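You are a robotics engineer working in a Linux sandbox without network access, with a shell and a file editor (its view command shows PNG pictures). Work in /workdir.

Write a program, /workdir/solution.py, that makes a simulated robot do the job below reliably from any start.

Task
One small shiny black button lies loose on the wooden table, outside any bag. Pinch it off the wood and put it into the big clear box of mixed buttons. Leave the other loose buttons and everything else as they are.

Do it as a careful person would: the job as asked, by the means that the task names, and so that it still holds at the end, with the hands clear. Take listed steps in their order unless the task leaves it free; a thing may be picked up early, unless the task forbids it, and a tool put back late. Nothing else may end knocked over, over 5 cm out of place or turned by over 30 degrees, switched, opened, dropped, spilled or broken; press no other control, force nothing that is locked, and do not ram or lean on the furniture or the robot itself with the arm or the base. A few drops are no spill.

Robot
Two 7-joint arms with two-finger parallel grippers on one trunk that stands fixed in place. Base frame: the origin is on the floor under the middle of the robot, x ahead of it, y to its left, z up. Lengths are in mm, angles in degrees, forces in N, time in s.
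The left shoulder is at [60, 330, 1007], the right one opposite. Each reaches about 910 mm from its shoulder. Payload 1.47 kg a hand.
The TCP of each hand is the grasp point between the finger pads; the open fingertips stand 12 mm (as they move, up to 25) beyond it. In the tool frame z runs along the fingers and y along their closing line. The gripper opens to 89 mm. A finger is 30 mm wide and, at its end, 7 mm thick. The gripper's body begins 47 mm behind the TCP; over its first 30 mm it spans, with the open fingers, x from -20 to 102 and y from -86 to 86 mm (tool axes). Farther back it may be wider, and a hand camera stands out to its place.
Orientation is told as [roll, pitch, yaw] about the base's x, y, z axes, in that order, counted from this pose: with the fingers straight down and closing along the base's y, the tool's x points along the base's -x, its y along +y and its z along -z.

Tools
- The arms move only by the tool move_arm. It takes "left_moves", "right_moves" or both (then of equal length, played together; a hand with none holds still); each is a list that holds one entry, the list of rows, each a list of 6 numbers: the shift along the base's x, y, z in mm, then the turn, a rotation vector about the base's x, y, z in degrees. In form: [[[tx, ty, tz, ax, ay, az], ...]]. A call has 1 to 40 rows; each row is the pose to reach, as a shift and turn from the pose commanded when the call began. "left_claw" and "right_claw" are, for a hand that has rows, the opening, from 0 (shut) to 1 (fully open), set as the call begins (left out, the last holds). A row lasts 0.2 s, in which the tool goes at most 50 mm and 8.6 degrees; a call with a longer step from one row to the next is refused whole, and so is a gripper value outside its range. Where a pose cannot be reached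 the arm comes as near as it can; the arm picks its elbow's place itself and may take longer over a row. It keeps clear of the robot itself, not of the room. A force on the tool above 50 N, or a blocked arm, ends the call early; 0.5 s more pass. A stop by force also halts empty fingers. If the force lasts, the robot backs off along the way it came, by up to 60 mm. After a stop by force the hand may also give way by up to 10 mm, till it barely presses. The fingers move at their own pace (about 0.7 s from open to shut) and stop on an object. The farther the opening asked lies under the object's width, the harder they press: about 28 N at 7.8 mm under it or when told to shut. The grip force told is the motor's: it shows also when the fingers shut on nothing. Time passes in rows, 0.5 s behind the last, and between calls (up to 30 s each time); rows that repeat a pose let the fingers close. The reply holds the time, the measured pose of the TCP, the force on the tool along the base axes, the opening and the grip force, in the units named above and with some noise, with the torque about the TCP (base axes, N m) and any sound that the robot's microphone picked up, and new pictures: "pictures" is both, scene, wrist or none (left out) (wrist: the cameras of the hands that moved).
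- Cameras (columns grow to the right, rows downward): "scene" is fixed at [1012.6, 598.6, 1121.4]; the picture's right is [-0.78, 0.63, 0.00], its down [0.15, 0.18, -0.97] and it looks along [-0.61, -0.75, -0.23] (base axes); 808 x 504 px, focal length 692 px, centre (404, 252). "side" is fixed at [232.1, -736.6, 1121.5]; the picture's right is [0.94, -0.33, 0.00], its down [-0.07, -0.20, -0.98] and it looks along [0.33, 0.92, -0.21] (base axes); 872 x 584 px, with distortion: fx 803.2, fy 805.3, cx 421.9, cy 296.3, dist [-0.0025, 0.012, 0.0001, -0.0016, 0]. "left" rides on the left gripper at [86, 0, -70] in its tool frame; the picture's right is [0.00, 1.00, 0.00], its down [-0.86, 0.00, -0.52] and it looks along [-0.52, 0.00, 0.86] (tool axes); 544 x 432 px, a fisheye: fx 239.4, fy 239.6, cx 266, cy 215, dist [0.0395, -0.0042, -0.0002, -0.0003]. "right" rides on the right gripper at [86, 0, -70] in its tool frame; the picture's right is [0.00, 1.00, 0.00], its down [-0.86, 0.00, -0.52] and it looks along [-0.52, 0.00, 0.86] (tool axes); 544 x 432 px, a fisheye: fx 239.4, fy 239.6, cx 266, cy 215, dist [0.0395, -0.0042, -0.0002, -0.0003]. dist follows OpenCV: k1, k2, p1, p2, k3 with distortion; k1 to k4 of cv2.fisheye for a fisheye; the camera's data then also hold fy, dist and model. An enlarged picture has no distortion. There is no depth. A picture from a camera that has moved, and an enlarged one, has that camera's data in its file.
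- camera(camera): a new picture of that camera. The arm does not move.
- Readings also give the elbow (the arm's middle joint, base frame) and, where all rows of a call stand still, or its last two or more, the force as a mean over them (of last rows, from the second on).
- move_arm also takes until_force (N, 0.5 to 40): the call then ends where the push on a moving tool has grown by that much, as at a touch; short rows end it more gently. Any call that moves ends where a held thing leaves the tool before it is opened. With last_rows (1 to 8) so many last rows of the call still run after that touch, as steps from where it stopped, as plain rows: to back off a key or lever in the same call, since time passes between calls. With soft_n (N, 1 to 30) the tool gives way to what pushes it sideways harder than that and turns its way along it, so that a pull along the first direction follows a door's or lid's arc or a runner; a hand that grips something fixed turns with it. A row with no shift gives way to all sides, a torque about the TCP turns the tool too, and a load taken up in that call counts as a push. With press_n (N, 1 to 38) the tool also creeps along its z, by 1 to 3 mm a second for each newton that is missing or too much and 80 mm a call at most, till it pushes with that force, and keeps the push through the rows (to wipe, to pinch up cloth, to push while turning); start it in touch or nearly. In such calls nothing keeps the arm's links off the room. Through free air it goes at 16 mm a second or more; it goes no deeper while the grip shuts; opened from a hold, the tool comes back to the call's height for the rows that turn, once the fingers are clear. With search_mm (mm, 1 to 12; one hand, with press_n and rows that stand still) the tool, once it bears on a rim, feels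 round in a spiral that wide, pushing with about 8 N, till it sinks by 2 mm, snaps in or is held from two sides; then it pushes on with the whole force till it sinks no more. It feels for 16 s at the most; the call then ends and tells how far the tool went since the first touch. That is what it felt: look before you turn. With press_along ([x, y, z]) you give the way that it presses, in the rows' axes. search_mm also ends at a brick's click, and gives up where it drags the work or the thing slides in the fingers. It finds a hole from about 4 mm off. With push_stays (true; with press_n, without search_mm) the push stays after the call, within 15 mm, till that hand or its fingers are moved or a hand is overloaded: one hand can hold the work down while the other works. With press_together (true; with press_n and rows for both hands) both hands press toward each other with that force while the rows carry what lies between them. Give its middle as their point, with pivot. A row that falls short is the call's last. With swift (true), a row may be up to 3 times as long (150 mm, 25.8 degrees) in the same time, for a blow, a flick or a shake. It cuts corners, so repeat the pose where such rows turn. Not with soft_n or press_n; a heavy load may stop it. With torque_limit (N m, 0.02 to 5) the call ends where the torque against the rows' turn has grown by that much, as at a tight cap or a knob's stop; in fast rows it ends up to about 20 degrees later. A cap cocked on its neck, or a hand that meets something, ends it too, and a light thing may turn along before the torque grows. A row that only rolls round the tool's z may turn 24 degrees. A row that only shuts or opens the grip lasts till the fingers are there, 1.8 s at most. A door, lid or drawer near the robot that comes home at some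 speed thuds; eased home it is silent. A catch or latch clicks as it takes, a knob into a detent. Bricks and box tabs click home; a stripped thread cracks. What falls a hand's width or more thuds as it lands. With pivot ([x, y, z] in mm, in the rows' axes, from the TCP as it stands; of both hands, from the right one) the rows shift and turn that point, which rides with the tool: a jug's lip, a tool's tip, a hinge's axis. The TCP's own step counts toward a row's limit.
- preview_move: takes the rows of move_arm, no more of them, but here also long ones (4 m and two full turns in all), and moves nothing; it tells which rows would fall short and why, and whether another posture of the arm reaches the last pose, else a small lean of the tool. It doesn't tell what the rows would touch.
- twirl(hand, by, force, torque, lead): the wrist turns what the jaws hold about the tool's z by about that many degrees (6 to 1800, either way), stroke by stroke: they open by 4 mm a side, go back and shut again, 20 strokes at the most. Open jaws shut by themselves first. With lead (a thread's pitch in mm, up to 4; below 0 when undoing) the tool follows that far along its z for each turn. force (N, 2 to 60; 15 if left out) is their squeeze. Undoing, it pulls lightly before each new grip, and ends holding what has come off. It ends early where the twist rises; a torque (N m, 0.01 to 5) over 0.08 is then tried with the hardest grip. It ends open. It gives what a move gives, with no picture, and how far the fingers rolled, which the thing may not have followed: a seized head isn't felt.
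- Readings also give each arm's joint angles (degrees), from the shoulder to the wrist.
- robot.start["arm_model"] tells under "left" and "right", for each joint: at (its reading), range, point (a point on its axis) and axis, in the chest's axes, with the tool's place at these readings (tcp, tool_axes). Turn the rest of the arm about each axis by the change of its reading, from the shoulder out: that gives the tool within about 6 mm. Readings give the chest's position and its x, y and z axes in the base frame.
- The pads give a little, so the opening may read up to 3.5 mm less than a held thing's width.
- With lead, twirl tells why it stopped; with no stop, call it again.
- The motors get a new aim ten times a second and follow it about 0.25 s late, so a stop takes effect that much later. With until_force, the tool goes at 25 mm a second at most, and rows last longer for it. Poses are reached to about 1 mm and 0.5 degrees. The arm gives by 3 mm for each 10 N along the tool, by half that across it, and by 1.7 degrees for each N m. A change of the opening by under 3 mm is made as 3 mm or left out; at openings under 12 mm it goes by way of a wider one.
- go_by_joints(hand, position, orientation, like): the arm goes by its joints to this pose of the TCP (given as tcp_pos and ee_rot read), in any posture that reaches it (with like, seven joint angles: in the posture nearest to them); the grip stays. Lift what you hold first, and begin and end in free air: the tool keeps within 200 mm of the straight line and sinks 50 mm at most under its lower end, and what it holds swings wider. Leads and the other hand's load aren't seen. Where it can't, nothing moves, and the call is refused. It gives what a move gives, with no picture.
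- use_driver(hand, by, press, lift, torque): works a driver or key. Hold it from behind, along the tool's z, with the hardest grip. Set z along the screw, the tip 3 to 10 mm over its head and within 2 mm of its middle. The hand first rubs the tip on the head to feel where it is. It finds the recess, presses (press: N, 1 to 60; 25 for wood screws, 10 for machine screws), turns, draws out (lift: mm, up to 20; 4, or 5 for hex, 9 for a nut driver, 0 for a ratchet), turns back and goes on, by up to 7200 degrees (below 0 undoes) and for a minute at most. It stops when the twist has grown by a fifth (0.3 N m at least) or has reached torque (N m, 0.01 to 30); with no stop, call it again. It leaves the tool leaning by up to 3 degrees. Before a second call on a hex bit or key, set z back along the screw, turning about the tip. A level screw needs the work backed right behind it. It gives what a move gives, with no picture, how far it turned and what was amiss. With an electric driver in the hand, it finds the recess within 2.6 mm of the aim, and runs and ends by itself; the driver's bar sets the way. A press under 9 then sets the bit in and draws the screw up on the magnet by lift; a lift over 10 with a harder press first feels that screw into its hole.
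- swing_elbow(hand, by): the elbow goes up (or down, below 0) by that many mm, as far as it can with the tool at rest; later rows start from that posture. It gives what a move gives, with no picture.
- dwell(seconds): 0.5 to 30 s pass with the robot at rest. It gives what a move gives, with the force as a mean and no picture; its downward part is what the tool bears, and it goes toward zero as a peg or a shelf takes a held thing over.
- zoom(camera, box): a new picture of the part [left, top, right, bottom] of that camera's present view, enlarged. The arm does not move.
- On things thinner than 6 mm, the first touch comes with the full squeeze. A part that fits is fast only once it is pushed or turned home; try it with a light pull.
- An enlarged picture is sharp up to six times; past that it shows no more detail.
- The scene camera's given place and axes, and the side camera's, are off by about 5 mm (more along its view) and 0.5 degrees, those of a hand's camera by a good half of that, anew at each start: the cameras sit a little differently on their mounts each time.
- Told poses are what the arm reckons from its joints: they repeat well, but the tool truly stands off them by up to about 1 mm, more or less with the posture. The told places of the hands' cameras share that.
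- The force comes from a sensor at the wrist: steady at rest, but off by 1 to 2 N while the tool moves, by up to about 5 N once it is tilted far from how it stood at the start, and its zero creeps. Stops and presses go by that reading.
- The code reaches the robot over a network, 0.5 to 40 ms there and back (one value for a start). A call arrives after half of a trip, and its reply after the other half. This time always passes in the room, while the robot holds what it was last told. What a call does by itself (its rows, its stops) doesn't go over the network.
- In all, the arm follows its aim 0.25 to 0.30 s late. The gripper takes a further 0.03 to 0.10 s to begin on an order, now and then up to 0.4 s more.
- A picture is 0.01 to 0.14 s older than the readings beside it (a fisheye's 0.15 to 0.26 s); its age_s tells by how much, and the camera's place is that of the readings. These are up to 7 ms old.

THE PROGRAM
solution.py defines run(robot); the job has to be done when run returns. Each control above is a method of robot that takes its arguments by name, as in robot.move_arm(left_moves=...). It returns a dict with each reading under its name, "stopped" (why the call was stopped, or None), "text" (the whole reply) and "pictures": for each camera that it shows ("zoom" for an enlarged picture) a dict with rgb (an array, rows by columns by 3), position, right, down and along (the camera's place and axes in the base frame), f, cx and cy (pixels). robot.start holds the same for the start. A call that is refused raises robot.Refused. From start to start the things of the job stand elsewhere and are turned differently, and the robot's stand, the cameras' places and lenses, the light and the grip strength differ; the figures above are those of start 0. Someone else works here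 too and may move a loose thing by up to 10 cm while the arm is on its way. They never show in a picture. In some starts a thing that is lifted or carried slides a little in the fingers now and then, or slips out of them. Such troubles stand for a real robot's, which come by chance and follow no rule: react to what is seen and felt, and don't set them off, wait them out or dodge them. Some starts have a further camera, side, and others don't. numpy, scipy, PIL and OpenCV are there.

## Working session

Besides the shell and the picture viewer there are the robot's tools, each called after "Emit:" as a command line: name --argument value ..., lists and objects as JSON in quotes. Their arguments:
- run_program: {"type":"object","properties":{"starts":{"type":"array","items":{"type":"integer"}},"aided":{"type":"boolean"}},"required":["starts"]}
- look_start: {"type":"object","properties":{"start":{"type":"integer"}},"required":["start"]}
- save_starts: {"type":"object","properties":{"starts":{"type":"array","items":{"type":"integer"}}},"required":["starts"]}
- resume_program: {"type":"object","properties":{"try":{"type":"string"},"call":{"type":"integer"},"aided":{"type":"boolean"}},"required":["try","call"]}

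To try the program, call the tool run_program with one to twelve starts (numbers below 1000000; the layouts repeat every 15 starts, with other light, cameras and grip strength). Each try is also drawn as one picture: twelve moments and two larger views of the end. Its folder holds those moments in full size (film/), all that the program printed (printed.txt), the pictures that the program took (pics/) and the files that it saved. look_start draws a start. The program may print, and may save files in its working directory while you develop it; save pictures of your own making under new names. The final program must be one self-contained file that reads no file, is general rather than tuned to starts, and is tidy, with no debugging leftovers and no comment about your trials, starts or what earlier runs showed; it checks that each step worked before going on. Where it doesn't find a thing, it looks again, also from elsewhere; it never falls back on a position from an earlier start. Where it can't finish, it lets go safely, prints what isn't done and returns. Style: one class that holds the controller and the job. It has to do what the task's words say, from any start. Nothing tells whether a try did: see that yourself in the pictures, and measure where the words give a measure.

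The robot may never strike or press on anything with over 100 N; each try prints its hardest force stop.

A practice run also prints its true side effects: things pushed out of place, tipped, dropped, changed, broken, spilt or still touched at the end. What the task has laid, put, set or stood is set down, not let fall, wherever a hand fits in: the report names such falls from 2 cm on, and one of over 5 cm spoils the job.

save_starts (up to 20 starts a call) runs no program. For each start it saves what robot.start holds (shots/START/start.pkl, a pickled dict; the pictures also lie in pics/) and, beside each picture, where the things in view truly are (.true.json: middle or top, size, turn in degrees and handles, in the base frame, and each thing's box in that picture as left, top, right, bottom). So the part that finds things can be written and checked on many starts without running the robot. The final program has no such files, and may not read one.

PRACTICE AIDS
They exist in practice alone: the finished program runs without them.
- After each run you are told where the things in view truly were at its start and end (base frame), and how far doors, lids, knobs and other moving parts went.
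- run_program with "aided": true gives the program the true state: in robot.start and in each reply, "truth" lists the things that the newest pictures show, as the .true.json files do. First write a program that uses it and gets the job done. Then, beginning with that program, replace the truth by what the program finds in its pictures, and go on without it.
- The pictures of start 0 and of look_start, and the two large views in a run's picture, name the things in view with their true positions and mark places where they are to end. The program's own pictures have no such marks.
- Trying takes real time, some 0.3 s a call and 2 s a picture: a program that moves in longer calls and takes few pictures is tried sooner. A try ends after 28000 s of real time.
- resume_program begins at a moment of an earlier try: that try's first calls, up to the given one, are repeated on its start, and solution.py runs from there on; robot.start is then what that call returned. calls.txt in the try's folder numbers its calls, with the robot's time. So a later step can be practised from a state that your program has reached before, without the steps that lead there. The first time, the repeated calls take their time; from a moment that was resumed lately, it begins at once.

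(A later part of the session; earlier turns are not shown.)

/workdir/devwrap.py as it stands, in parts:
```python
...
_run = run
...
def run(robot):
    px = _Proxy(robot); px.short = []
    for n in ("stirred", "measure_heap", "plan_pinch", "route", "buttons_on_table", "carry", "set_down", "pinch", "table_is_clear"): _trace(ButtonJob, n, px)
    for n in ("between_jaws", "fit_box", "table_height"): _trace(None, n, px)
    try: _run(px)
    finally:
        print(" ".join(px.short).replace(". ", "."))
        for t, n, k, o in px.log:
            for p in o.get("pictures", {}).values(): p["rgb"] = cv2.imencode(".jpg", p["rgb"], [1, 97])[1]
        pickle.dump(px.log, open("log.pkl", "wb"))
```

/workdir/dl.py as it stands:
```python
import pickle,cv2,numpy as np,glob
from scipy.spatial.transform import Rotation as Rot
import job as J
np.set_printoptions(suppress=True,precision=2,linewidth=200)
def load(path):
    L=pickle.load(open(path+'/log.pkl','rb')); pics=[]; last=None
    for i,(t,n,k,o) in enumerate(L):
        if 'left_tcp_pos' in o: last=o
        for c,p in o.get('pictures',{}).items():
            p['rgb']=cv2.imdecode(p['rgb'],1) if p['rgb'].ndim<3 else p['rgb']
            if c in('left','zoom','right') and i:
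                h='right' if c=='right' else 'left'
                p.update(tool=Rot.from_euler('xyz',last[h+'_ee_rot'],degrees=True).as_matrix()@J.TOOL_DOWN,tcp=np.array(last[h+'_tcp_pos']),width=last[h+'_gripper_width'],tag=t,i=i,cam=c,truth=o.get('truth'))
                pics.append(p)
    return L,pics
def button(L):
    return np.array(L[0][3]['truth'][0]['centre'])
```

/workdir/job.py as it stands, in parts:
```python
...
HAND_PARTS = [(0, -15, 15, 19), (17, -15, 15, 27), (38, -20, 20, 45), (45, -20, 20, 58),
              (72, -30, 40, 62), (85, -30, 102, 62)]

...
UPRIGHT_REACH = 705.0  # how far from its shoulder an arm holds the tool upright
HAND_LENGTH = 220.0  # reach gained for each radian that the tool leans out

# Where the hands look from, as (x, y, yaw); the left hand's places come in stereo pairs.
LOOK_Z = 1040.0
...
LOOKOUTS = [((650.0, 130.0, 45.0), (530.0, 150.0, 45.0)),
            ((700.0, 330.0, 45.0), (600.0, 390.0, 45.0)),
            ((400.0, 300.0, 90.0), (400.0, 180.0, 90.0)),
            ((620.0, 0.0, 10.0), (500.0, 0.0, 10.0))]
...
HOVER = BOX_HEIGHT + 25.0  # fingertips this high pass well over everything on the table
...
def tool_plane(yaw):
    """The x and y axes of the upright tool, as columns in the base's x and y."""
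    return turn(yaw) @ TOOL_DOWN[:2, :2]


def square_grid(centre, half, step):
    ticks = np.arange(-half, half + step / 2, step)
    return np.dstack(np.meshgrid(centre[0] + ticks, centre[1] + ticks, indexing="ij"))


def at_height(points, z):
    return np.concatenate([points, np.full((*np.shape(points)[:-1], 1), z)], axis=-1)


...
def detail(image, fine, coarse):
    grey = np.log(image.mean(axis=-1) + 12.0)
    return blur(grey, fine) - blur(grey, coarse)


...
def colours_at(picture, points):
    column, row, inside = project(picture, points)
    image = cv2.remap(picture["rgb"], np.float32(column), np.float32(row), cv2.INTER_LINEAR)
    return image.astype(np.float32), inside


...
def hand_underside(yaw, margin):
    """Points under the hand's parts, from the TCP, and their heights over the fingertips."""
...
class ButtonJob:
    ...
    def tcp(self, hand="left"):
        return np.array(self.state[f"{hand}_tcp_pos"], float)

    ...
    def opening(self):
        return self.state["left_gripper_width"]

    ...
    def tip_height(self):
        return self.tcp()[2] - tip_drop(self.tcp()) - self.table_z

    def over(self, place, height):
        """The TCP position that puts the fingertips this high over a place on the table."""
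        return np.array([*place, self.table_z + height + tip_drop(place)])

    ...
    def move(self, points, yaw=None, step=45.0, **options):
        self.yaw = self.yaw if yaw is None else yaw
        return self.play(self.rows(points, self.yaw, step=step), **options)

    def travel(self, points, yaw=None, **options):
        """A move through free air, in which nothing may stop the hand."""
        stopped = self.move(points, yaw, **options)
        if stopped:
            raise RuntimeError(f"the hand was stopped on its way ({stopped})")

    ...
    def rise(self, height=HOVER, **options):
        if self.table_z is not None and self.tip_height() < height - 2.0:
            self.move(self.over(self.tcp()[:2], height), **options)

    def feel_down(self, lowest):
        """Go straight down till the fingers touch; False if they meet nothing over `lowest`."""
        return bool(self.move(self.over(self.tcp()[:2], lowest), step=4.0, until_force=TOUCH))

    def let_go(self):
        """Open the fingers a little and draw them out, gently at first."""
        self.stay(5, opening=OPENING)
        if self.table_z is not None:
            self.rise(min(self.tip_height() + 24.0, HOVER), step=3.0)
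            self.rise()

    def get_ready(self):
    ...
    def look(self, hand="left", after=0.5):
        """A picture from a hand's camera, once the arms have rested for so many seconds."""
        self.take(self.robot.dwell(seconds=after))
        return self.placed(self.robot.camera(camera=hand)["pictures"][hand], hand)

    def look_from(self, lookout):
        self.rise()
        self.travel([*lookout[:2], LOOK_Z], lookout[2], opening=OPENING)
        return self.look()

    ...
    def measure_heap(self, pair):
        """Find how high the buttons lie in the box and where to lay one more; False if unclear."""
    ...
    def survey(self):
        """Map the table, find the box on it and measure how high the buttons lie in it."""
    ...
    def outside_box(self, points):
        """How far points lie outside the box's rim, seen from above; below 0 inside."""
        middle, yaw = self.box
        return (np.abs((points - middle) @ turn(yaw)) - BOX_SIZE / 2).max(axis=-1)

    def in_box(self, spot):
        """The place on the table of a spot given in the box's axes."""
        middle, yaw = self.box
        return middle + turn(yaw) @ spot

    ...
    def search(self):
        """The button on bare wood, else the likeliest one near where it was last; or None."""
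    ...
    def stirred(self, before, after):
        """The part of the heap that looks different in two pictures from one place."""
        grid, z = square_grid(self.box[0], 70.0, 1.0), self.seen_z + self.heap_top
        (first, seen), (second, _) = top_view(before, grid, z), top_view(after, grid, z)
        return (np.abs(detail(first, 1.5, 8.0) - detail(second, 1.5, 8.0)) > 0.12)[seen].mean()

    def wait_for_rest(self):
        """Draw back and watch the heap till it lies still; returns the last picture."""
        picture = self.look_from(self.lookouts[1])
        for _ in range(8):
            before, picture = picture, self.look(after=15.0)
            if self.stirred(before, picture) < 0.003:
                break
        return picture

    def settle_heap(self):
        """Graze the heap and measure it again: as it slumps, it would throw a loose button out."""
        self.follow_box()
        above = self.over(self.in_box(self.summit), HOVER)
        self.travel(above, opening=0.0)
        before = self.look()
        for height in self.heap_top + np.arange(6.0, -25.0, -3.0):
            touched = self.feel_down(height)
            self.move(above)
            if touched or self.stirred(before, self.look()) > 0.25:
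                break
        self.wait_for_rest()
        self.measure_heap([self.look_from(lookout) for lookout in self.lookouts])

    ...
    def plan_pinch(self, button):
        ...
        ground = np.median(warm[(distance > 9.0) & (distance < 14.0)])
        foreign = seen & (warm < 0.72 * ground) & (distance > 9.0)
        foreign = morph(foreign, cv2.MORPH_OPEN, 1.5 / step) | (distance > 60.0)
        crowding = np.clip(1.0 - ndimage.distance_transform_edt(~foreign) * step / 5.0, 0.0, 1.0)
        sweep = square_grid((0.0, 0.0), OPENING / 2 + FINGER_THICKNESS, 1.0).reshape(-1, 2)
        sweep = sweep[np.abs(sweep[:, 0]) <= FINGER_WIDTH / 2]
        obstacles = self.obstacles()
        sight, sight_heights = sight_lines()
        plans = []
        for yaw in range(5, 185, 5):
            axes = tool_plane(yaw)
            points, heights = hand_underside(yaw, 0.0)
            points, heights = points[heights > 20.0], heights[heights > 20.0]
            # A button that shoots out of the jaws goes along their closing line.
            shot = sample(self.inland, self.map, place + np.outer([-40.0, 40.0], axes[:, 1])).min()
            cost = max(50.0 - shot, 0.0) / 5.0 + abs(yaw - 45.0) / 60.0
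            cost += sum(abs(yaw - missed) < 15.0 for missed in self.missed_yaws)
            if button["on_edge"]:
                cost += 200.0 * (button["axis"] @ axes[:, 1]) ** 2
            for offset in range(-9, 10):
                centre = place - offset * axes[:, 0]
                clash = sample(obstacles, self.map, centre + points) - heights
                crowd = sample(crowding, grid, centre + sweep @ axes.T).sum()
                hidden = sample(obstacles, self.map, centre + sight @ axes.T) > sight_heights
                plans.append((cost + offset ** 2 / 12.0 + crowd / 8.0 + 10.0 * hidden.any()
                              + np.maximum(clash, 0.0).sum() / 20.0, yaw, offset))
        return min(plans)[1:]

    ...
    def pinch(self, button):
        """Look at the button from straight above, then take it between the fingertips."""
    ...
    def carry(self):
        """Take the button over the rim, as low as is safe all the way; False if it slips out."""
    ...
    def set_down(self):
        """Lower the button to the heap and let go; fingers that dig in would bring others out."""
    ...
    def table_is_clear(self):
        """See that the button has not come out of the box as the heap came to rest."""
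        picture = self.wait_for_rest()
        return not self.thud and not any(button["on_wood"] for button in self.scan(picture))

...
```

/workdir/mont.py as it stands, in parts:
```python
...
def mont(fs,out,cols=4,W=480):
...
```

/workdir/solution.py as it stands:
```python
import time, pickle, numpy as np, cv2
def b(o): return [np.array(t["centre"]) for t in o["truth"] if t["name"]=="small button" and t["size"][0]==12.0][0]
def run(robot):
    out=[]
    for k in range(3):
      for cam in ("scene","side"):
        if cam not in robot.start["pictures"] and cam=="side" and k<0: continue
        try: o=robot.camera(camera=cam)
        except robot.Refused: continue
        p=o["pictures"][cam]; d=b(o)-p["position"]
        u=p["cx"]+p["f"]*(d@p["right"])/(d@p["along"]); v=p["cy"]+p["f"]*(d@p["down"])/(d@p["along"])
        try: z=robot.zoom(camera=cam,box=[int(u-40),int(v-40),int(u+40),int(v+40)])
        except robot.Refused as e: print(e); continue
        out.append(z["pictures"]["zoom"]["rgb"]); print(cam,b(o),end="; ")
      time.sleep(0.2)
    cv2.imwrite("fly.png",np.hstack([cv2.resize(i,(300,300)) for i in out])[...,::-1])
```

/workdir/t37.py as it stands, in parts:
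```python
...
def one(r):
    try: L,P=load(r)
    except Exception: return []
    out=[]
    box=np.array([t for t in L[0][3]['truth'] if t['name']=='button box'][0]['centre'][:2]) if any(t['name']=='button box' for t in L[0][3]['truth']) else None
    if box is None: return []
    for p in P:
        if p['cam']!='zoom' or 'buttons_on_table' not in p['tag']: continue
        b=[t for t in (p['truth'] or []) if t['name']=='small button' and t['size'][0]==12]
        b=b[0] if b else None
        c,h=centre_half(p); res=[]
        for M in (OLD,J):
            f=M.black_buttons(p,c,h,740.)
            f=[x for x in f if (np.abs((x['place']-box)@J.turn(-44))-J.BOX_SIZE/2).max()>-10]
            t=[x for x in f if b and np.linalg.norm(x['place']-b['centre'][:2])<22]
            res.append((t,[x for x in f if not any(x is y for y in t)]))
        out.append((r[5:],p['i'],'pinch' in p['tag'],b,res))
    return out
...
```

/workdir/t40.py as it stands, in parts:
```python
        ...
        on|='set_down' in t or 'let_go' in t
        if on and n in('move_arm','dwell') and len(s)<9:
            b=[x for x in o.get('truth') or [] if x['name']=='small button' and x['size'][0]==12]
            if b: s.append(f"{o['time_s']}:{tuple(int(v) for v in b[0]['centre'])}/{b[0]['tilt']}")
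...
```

View /workdir/runs/031_start47/fly.png

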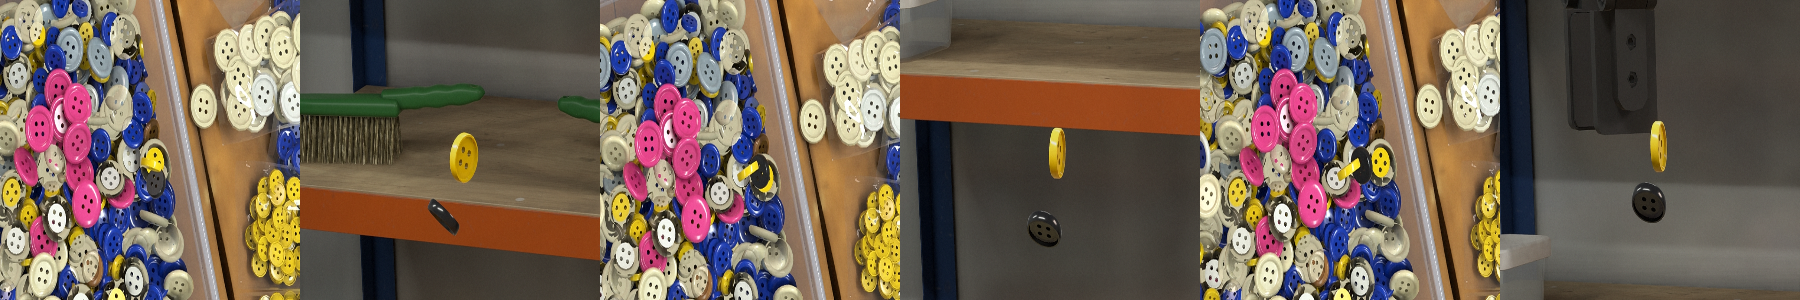

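```bash
cd /workdir; cat > t42.py <<'EOF'
from dl import *; from mont import mont
import sys
ims=[]
for r in sys.argv[1:]:
    L,P=load('runs/'+r)
    box=np.array([t for t in L[0][3]['truth'] if t['name']=='button box'][0]['centre'])
    g=J.square_grid(box[:2],110,.7)
    a=[p for p in P if p['cam']=='left' and p['tag'].startswith('settle_heap') and 'look_from' in p['tag']][-1]
    b=[p for p in P if p['cam']=='left' and 'wait_for_rest' in p['tag']][-1]
    A,B=[J.colours_at(p,J.at_height(g,800.))[0] for p in (a,b)]
    d=np.abs(J.detail(A,2,11)-J.detail(B,2,11))
    im=B.copy(); im[d>.12]=im[d>.12]*.3+np.array([255,0,0])*.7
    im=np.ascontiguousarray(np.clip(im,0,255).astype(np.uint8)[...,::-1])
    rel=[o for t,n,k,o in L if 'let_go' in t and n=='move_arm'][-3]
    for c,col in ((rel['left_tcp_pos'],(0,255,0)),([t for t in b['truth'] if t['name']=='small button' and t['size'][0]==12][0]['centre'],(255,255,0))):
        q=((np.array(c[:2])-g[0,0])/.7).astype(int); cv2.circle(im,(int(q[1]),int(q[0])),9,col,2)
    cv2.putText(im,f"{r}",(2,18),0,.6,(0,255,255),2); ims.append(im)
mont(ims,'v/m.png',4,315)
EOF
python3 t42.py 028_start{40..51}
```

```text
(no output)
```

View /workdir/v/m.png

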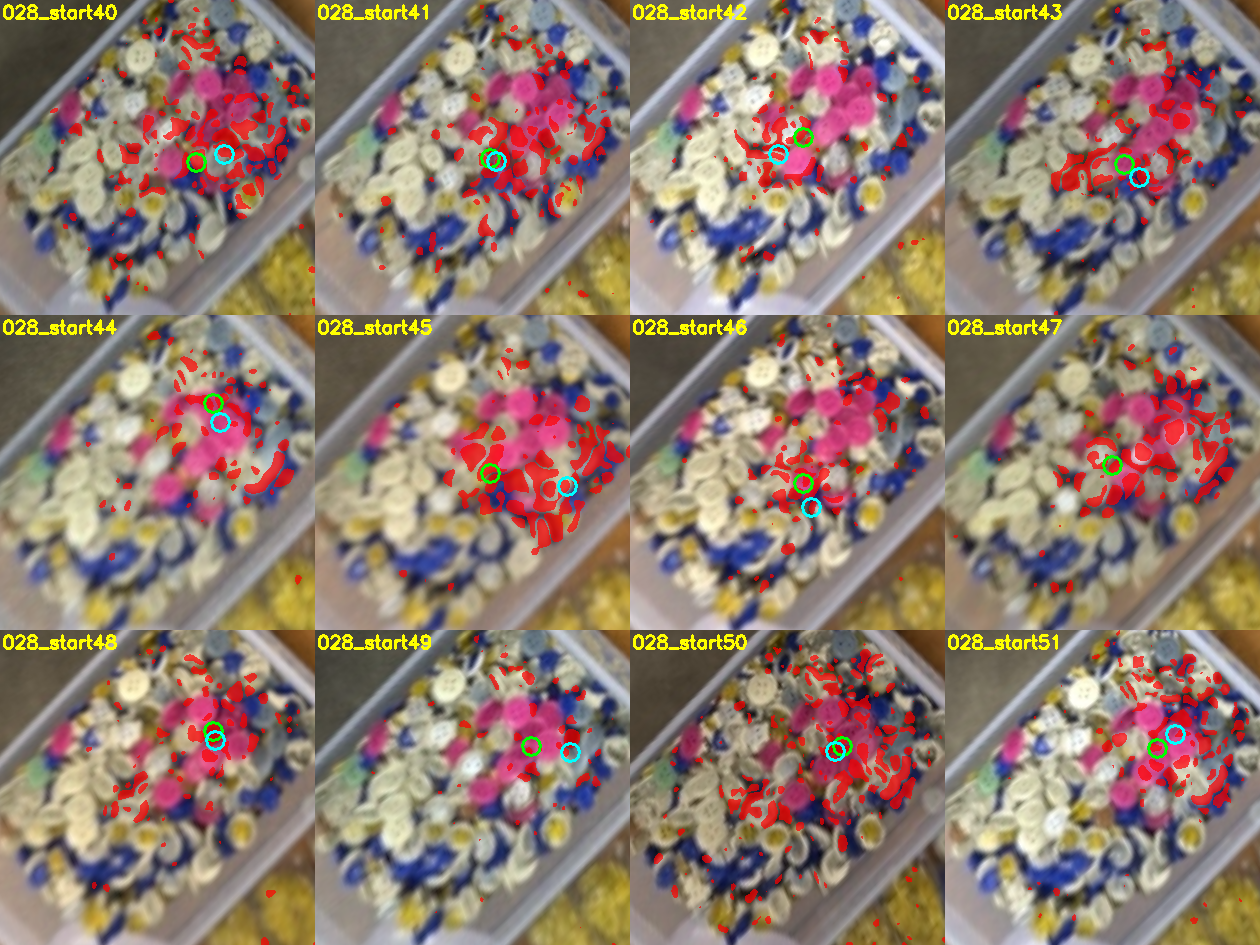

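```bash
cd /workdir; cat > exp7.py <<'EOF'

def run(robot):
    j = ButtonJob(robot); j.get_ready(); j.survey(); print("top", j.heap_top)
    ref = j.look()
    for n in range(7):
        above = j.over(j.in_box(j.summit), HOVER)
        j.travel(above, opening=0.0)
        before = j.look(); s = []
        start = j.heap_top + (6.0 if n == 0 else level + 3)
        for height in np.arange(start, 40.0, -3.0):
            touched = j.feel_down(height); f = j.state["left_contact_force"][2]
            j.move(above)
            s.append(j.stirred(before, j.look()))
            if touched or s[-1] > 0.1: break
        level = height - j.heap_top
        pair = [j.look_from(l) for l in j.lookouts]; j.measure_heap(pair)
        print(f"h={height:.0f} f={f} t={touched} close={[round(x,2) for x in s[-3:]]} far={j.stirred(ref, pair[1]):.3f} top={j.heap_top:.0f} at {j.summit.round()}")
        ref = pair[1]
EOF
cat job.py exp7.py | sed 's/round(x,2)/round(float(x),2)/' > solution.py
```

```text
(no output)
```

Emit:
run_program --starts '[47,45]' --aided true

```text
start 47: the program ran to its end; ended at 200 s after 157 calls; force stops 0; side effects: none; picture: runs/032_start47/film.png
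truly, at the start (base frame, mm): small button middle [536.0, 95.0, 741.0], turned 137.0 degrees; button box middle [722.0, -70.0, 779.0], turned -44.0 degrees; baseball cap middle [577.0, 317.0, 768.0]; large button middle [608.0, 44.0, 742.0], turned 52.0 degrees
truly, at the end (base frame, mm): small button middle [536.0, 95.0, 741.0], turned 137.0 degrees; button box middle [722.0, -70.0, 779.0], turned -44.0 degrees; zip bag middle [581.0, 124.0, 740.0]; baseball cap middle [577.0, 317.0, 768.0]; large button middle [625.0, 71.0, 742.0], turned 12.0 degrees; large button middle [608.0, 44.0, 742.0], turned 52.0 degrees; large button middle [652.0, 87.0, 742.0], turned -28.0 degrees; small button middle [692.0, 109.0, 741.0], turned 79.0 degrees; zip bag middle [720.0, 133.0, 741.0]; zip bag middle [752.0, 191.0, 740.0]; zip bag middle [752.0, 209.0, 741.0]; zip bag middle [776.0, 124.0, 743.0]; zip bag middle [783.0, 235.0, 742.0]; large button middle [778.0, 40.0, 742.0], turned 110.0 degrees; bag of large cream buttons middle [822.0, 84.0, 753.0], turned -45.0 degrees; bag of a few white buttons middle [802.0, 285.0, 743.0], turned -45.0 degrees
top 71.0
h=62 f=-0.1 t=False close=[0.0, 0.03, 0.49] far=0.437 top=64 at [-12.   7.]
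h=52 f=0.1 t=False close=[0.06, 0.05, 0.14] far=0.083 top=64 at [-6.  9.]
h=43 f=1.6 t=False close=[0.01, 0.1, 0.14] far=0.088 top=62 at [ 49. -26.]
h=41 f=0.4 t=False close=[0.04, 0.04] far=0.012 top=62 at [60.  3.]
h=41 f=0.1 t=False close=[0.03, 0.06] far=0.031 top=63 at [-17.   0.]
h=42 f=1.0 t=False close=[0.07, 0.09] far=0.053 top=60 at [-11. -27.]
h=42 f=1.4 t=False close=[0.2] far=0.096 top=60 at [ 34. -27.]

start 45: the program ran to its end; ended at 203 s after 157 calls; force stops 0; side effects: something was spilt; picture: runs/032_start45/film.png
truly, at the start (base frame, mm): small button middle [443.0, 164.0, 741.0], turned 13.0 degrees; button box middle [652.0, -70.0, 779.0], turned -44.0 degrees; baseball cap middle [507.0, 317.0, 768.0]; large button middle [538.0, 44.0, 742.0], turned 52.0 degrees; zip bag middle [511.0, 124.0, 740.0]
truly, at the end (base frame, mm): small button middle [443.0, 164.0, 741.0], turned 13.0 degrees; button box middle [652.0, -70.0, 779.0], turned -44.0 degrees; zip bag middle [511.0, 124.0, 740.0]; large button middle [581.0, 87.0, 742.0], turned -28.0 degrees; large button middle [554.0, 71.0, 742.0], turned 12.0 degrees; baseball cap middle [507.0, 317.0, 768.0]; small button middle [621.0, 109.0, 741.0], turned 79.0 degrees; large button middle [538.0, 44.0, 742.0], turned 52.0 degrees; zip bag middle [649.0, 133.0, 741.0]; zip bag middle [681.0, 191.0, 740.0]; zip bag middle [681.0, 209.0, 741.0]; zip bag middle [705.0, 124.0, 743.0]; zip bag middle [713.0, 235.0, 742.0]; large button middle [708.0, 40.0, 742.0], turned 110.0 degrees; bag of large cream buttons middle [751.0, 84.0, 753.0], turned -45.0 degrees; bag of blue buttons middle [769.0, 117.0, 746.0], turned -45.0 degrees
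top 73.0
h=64 f=-0.1 t=False close=[0.01, 0.01, 0.49] far=0.402 top=65 at [-2. 13.]
h=50 f=1.4 t=False close=[0.0, 0.0, 0.12] far=0.074 top=65 at [ -2. -22.]
h=53 f=1.0 t=False close=[0.12] far=0.051 top=64 at [20. -4.]
h=46 f=2.2 t=False close=[0.09, 0.1, 0.1] far=0.063 top=63 at [-16.   5.]
h=45 f=2.3 t=False close=[0.09, 0.12] far=0.054 top=64 at [-39.  24.]
h=49 f=2.1 t=False close=[0.11] far=0.056 top=65 at [-34. -27.]
h=47 f=2.3 t=False close=[0.06, 0.07, 0.11] far=0.053 top=65 at [65.  7.]
```

```bash
cd /workdir; grep -E "plan_pinch|>> pinch|>> carry|>> seen|feel_down" runs/028_start44/log.txt | sed -n '/carry False/,$p' | cut -c1-150 | sed 's/stopped in row.*as w*//'; python3 - <<'EOF'
import pickle
L=pickle.load(open('/workdir/runs/028_start44/log.pkl','rb'))
m=L[0][3]['arm_model']['left']; print([j['range'] for j in (m['joints'] if 'joints' in m else m)] if True else m)
for r in ('028_start44','027_start35','028_start51'):
  L=pickle.load(open(f'/workdir/runs/{r}/log.pkl','rb')); seen=set()
  for t,n,k,o in L:
    if 'straddle/feel_down' in t:
        key=round(o['left_ee_rot'][2]/5)
        if key not in seen: seen.add(key); print(r,o['left_tcp_pos'],o['left_ee_rot'][2],o['left_joint angles'])
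EOF
```

```text
   >> carry False h=66 w=0.0 out=48 heap=63.0
   >> seen [{'place': array([581. ,  59.7]), 'axis': array([-0.9,  0.4]), 'free': np.float64(1.0), 'on_edge': np.False_, 'on_wood': np.True_}]
   >> seen [{'place': array([580.3,  58.4]), 'axis': array([-0.9,  0.3]), 'free': np.float64(1.0), 'on_edge': np.False_, 'on_wood': np.True_}]
   >> plan_pinch (40, -2) 
81 w/pinch/straddle/feel_down move_arm 31 117.8  [578.6, 56.7, 778.4] 39.8 
   >> pinch False h=13 w=24.0 out=59 heap=63.0
   >> seen [{'place': array([579.9,  58.2]), 'axis': array([-0.7,  0.7]), 'free': np.float64(1.0), 'on_edge': np.False_, 'on_wood': np.True_}]
   >> seen [{'place': array([580.3,  58.4]), 'axis': array([-0.9,  0.4]), 'free': np.float64(1.0), 'on_edge': np.False_, 'on_wood': np.True_}]
   >> plan_pinch (40, -2) 
102 w/pinch/straddle/feel_down move_arm 31 136.7  [579.5, 57.8, 777.9] 39.7
   >> pinch False h=12 w=24.0 out=59 heap=63.0
   >> seen [{'place': array([579.9,  57.9]), 'axis': array([-0.9,  0.5]), 'free': np.float64(1.0), 'on_edge': np.False_, 'on_wood': np.True_}]
   >> seen [{'place': array([580.1,  58.3]), 'axis': array([-0.9,  0.4]), 'free': np.float64(1.0), 'on_edge': np.False_, 'on_wood': np.True_}]
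   >> plan_pinch (55, -2) 
123 w/pinch/straddle/feel_down move_arm 31 156.2  [580.6, 57.2, 778.8] 55.1
   >> pinch False h=13 w=24.0 out=58 heap=63.0
   >> seen [{'place': array([580.6,  60. ]), 'axis': array([-0.9,  0.3]), 'free': np.float64(1.0), 'on_edge': np.False_, 'on_wood': np.True_}]
   >> seen [{'place': array([579.7,  58.4]), 'axis': array([-0.9,  0.4]), 'free': np.float64(1.0), 'on_edge': np.False_, 'on_wood': np.True_}]
   >> plan_pinch (25, -4) 
135 w/pinch/straddle/feel_down move_arm 31 172.8  [576.9, 56.5, 766.1] 24.9
   >> pinch True h=0 w=12.2 out=60 heap=63.0
   >> carry True h=73 w=12.2 out=-70 heap=63.0
146 w/set_down/feel_down move_arm 2 184.5  [674.0, -30.1, 832.4] 24.9 [-0.4, 0.5, -0.2] 12.2 28.1 Traceback (most recent call last):
  File "<stdin>", line 3, in <module>
TypeError: string indices must be integers, not 'str'
```

```bash
cd /workdir; python3 - <<'EOF'
import pickle
L=pickle.load(open('/workdir/runs/028_start44/log.pkl','rb'))
m=L[0][3]['arm_model']['left']; print(str(m)[:900])
for r in ('028_start44','027_start35','028_start51'):
  L=pickle.load(open(f'/workdir/runs/{r}/log.pkl','rb')); seen=set()
  for t,n,k,o in L:
    if 'straddle/feel_down' in t:
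        key=round(o['left_ee_rot'][2]/5)
        if key not in seen: seen.add(key); print(r,o['left_tcp_pos'],o['left_ee_rot'][2],o['left_joint angles'])
EOF
```

```text
{'at': [30.05, -26.29, -12.01, 127.76, -5.28, 77.99, -159.63], 'range': [[-175.0, 175.0], [-116.0, 118.0], [-175.0, 175.0], [-3.0, 181.0], [-175.0, 175.0], [-95.0, 178.0], [-175.0, 175.0]], 'point': [[60.0, 330.0, 0.0], [60.0, 330.0, 0.0], [-52.3, 395.0, 262.7], [-7.0, 381.4, 285.4], [324.6, 266.0, 290.2], [324.6, 266.0, 290.2], [396.0, 239.3, 193.3]], 'axis': [[0.0, 0.0, -1.0], [0.5008, 0.8656, 0.0], [0.3833, -0.2218, -0.8966], [0.3284, 0.94, -0.0921], [-0.9172, 0.3407, 0.2065], [0.3477, 0.9376, -0.0022], [-0.0008, 0.0026, 1.0]], 'slides': [False, False, False, False, False, False, False], 'tcp': [396.1, 238.9, 43.5], 'tool_axes': [[-1.0, -0.0003, -0.0008], [-0.0003, 1.0, -0.0026], [0.0008, -0.0026, -1.0]]}
028_start44 [422.9, 186.9, 765.7] 45.0 [28.0, 8.9, -6.2, 145.6, 3.0, 25.7, -115.9]
028_start44 [578.6, 56.7, 778.4] 39.8 [28.4, 35.7, -0.8, 99.7, 1.3, 44.4, -113.4]
028_start44 [580.6, 57.2, 778.8] 55.1 [30.5, 35.9, -3.3, 99.3, 3.0, 44.7, -99.2]
028_start44 [576.9, 56.5, 766.1] 24.9 [26.1, 37.0, 2.0, 99.8, -1.8, 43.3, -126.0]
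027_start35 [418.5, 275.8, 765.2] 44.9 [2.2, 5.0, 6.1, 151.2, -1.1, 23.9, -125.8]
027_start35 [561.5, 151.5, 765.4] 40.1 [10.5, 29.3, 9.5, 113.7, -7.8, 37.6, -114.9]
027_start35 [579.1, 135.1, 765.3] 54.9 [4.5, 33.6, 17.4, 108.0, -14.9, 40.5, -94.5]
027_start35 [581.2, 125.1, 765.3] 135.1 [15.1, 33.3, 7.0, 106.6, -6.3, 40.6, -19.1]
027_start35 [581.1, 127.3, 765.4] 150.1 [17.1, 33.1, 4.5, 106.9, -4.1, 40.2, -5.9]
027_start35 [577.0, 128.3, 765.7] 14.9 [0.8, 34.6, 22.5, 107.6, -19.6, 41.6, -130.6]
027_start35 [574.0, 127.2, 765.2] 165.1 [19.8, 31.9, 1.8, 108.8, -1.3, 39.3, 7.4]
028_start51 [642.5, 250.2, 765.4] 5.1 [11.3, 37.6, -4.0, 99.0, 3.5, 43.5, -169.3]
```

```bash
cd /workdir; cp job.py job_v5.py; python3 - <<'EOF'
s=open('job.py').read()
def rep(a,b):
    global s
    assert s.count(a)==1,(s.count(a),a)
    s=s.replace(a,b)
rep("(72, -30, 40, 62), (85, -30, 102, 62)]","(72, -20, 40, 62), (85, -20, 102, 62)]")
rep('''HAND_LENGTH = 220.0  # reach gained for each radian that the tool leans out
''','''HAND_LENGTH = 220.0  # reach gained for each radian that the tool leans out
WRIST_RANGE = 165.0  # how far the last joint may roll either way
''')
rep('''        """A move through free air, in which nothing may stop the hand."""
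        stopped''','''        """A move through free air, in which nothing may stop the hand."""
        while yaw is not None and abs(yaw - self.yaw) > 150.0:
            self.travel(self.tcp(), (yaw + self.yaw) / 2)
        stopped''')
rep('''        plans = []
        for yaw in range(5, 185, 5):
            axes = tool_plane(yaw)
            points, heights = hand_underside(yaw, 0.0)
''','''        yaws, plans = np.arange(-20, 325, 5), []
        rolls = self.state["left_joint angles"][-1] + yaws - self.yaw
        for yaw in yaws[np.abs(rolls) < WRIST_RANGE]:
            axes = tool_plane(yaw)
            points, heights = hand_underside(yaw, 3.0 + len(self.missed_yaws))
''')
rep("for offset in range(-9, 10):","for offset in range(-11, 12):")
open('job.py','w').write(s)
EOF
cat > exp8.py <<'EOF'

def run(robot):
    j = ButtonJob(robot); j.get_ready(); j.survey()
    def b(): return np.array([t["centre"] for t in j.state["truth"] if t["name"]=="small button" and t["size"][0]==12.0][0])
    plan = j.plan_pinch
    def pp(x):
        r = plan(x); print("plan", int(r[0]), r[1], end=" "); return r
    j.plan_pinch = pp
    for out, side in ((52, -45), (40, -45), (30, -45), (24, -45), (23, -45), (23, -45), (None, None)):
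        for _ in range(4):
            button = j.search()
            if not button: print("not found"); return
            print(f"out={j.outside_box(b()[:2]):.0f}", end=" ")
            ok = j.pinch(button); print(ok, f"h={j.tip_height():.0f} w={j.opening()} j7={j.state['left_joint angles'][6]} yaw={j.state['left_ee_rot'][2]}")
            if ok: break
            j.last_place = j.tcp()[:2]; j.let_go()
        else: return
        j.missed_yaws = []
        if out is None: break
        j.rise()
        goal = j.in_box(np.array([-131.0 - out, side]))
        j.travel(j.over(goal, HOVER), 315)
        j.feel_down(-20); j.last_place = j.tcp()[:2]; j.let_go()
        j.look_from(LOOKOUTS[0][1])
    print(j.carry(), j.state['left_joint angles'], j.state['left_ee_rot'], j.set_down(), j.table_is_clear())
EOF
cat job.py exp8.py > solution.py; python3 -c "import solution"
```

```text
(no output)
```

Emit:
run_program --starts '[41,46]' --aided true

```text
start 41: the program ran to its end; ended at 372 s after 226 calls; force stops 0; side effects: small button was let fall 3 cm into its place; picture: runs/033_start41/film.png
truly, at the start (base frame, mm): small button middle [455.0, 189.0, 741.0], turned 50.0 degrees; button box middle [722.0, -70.0, 779.0], turned -44.0 degrees; baseball cap middle [577.0, 317.0, 768.0]; zip bag middle [581.0, 124.0, 740.0]; large button middle [625.0, 71.0, 742.0], turned 12.0 degrees; large button middle [608.0, 44.0, 742.0], turned 52.0 degrees; large button middle [652.0, 87.0, 742.0], turned -28.0 degrees; small button middle [692.0, 109.0, 741.0], turned 79.0 degrees; zip bag middle [720.0, 133.0, 741.0]; zip bag middle [752.0, 209.0, 741.0]
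truly, at the end (base frame, mm): small button middle [749.0, -64.0, 797.0], turned -128.0 degrees; button box middle [722.0, -70.0, 779.0], turned -44.0 degrees; zip bag middle [581.0, 124.0, 740.0]; baseball cap middle [577.0, 317.0, 768.0]; large button middle [625.0, 71.0, 742.0], turned 12.0 degrees; large button middle [608.0, 44.0, 742.0], turned 52.0 degrees; large button middle [652.0, 87.0, 742.0], turned -28.0 degrees; small button middle [692.0, 109.0, 741.0], turned 79.0 degrees; zip bag middle [720.0, 133.0, 741.0]; zip bag middle [752.0, 191.0, 740.0]; zip bag middle [752.0, 209.0, 741.0]; zip bag middle [776.0, 124.0, 743.0]; zip bag middle [783.0, 235.0, 742.0]; large button middle [778.0, 40.0, 742.0], turned 110.0 degrees; bag of large cream buttons middle [822.0, 84.0, 753.0], turned -45.0 degrees; bag of a few white buttons middle [802.0, 285.0, 743.0], turned -45.0 degrees
out=242 plan 45 0 True h=0 w=12.0 j7=-115.3 yaw=45.1
out=50 plan 275 -8 True h=0 w=12.0 j7=120.0 yaw=-85.2
out=30 plan 300 -6 True h=0 w=12.0 j7=138.1 yaw=-59.9
out=23 plan 315 0 True h=0 w=12.0 j7=147.0 yaw=-45.3
out=25 plan 305 -8 True h=0 w=12.0 j7=132.7 yaw=-54.9
out=13 plan 315 -11 True h=-0 w=12.0 j7=138.9 yaw=-45.0
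out=11 plan 320 -11 True h=-0 w=12.0 j7=141.5 yaw=-39.9
True [52.5, 71.5, -57.8, 48.2, 60.7, 62.2, 150.6] [3.6, -18.9, -40.7] True True

start 46: the program ran to its end; ended at 97 s after 132 calls; force stops 0; side effects: button black on the floor; button black was dropped, not set down; small button was let fall 72 cm into its place; picture: runs/033_start46/film.png
truly, at the start (base frame, mm): small button middle [395.0, 206.0, 741.0], turned 1.0 degrees; button box middle [652.0, -70.0, 779.0], turned -44.0 degrees; baseball cap middle [507.0, 317.0, 768.0]; zip bag middle [511.0, 124.0, 740.0]; large button middle [538.0, 44.0, 742.0], turned 52.0 degrees; large button middle [554.0, 71.0, 742.0], turned 12.0 degrees; large button middle [581.0, 87.0, 742.0], turned -28.0 degrees
truly, at the end (base frame, mm): small button middle [468.0, 11.0, 1.0], turned 47.0 degrees; button box middle [652.0, -70.0, 779.0], turned -44.0 degrees; large button middle [538.0, 44.0, 742.0], turned 52.0 degrees; large button middle [554.0, 71.0, 742.0], turned 12.0 degrees; large button middle [581.0, 87.0, 742.0], turned -28.0 degrees; zip bag middle [511.0, 124.0, 740.0]; small button middle [621.0, 109.0, 741.0], turned 79.0 degrees; zip bag middle [649.0, 133.0, 741.0]; large button middle [708.0, 40.0, 742.0], turned 110.0 degrees; zip bag middle [705.0, 124.0, 743.0]; bag of large cream buttons middle [751.0, 84.0, 753.0], turned -45.0 degrees; zip bag middle [681.0, 191.0, 740.0]; zip bag middle [681.0, 209.0, 741.0]; baseball cap middle [507.0, 317.0, 768.0]; bag of blue buttons middle [769.0, 117.0, 746.0], turned -45.0 degrees; bag of small yellow buttons middle [807.0, 39.0, 752.0], turned -45.0 degrees
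out=243 plan 45 -1 True h=-0 w=12.0 j7=-114.2 yaw=45.0
not found
```

```bash
cd /workdir; sed -n 14,42p runs/033_start46/calls.txt | tr '\n' ';'; ls runs/033_start46/film
```

```text
14 20.7 s camera;15 20.7 s zoom;16 21.9 s move_arm;17 28.2 s move_arm;18 29.2 s dwell;19 29.3 s camera;20 29.3 s zoom;21 30.3 s move_arm;22 32.1 s move_arm;23 33.1 s dwell;24 33.1 s camera;25 33.1 s zoom;26 33.9 s move_arm;27 35.6 s move_arm;28 36.8 s move_arm;29 40.8 s move_arm;30 45.5 s move_arm;31 51.5 s move_arm;32 53.2 s move_arm;33 55.6 s move_arm;34 56.5 s move_arm;35 60.5 s move_arm;36 64.4 s move_arm;37 65.4 s dwell;38 65.5 s camera;39 66.5 s dwell;40 66.5 s camera;41 66.5 s zoom;42 66.6 s zoom;00_0s.png
01_6s.png
02_18s.png
03_28s.png
04_34s.png
05_52s.png
06_57s.png
07_69s.png
08_77s.png
09_84s.png
10_96s.png
11_97s.png
```

View /workdir/runs/033_start46/film.png

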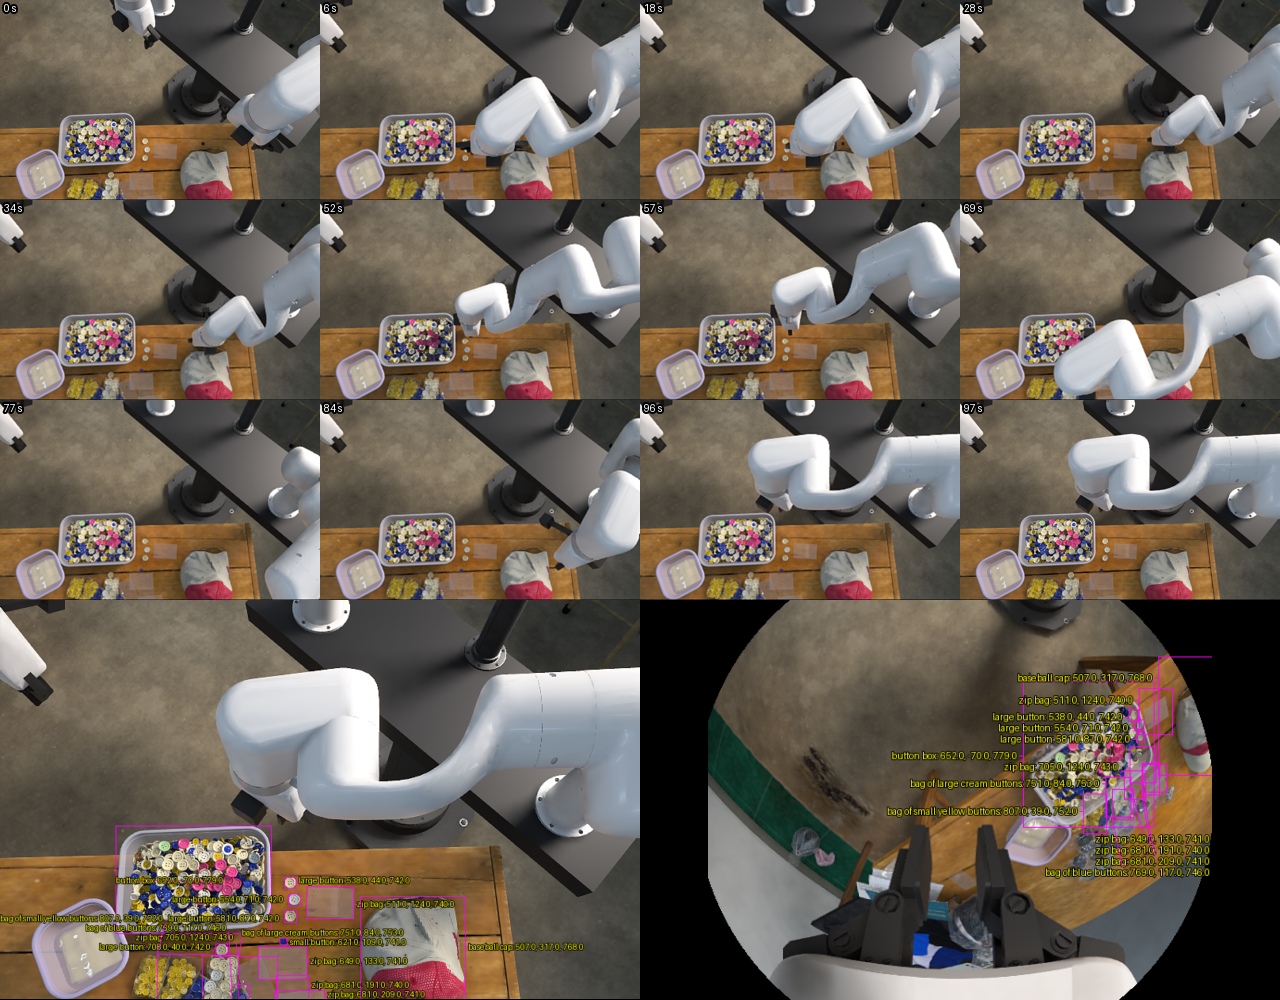

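```bash
cd /workdir; python3 - <<'EOF'
d=open('devwrap.py').read()
d=d.replace('''    try: _run(px)
''','''    try:
        _run(px)
        j = ButtonJob(robot); j.state = robot.dwell(seconds=3.0); j.yaw = 45.0
        j.move([300.0, 620.0, 1150.0], 150.0)
        tr = [(t, [x["centre"] for x in o["truth"] if x["name"] == "small button" and x["size"][0] == 12.0]) for t, n, k, o in px.log if n in ("move_arm", "dwell") and o.get("truth")]
        last = max(i for i, (t, c) in enumerate(tr) if "carry" in t or "set_down/feel" in t)
        c = np.array([c[0] for t, c in tr[last:] if c])
        px.short.append(f"| z {c[0][2]-740:.0f}>{c[1][2]-740:.0f}>{c[-1][2]-740:.0f} moved {np.linalg.norm(c[1]-c[0]):.0f}+{np.linalg.norm(c[-1]-c[1]):.0f}")
''')
open('devwrap.py','w').write(d)
EOF
cat job.py devwrap.py > solution.py; python3 -c "import solution"
```

```text
(no output)
```

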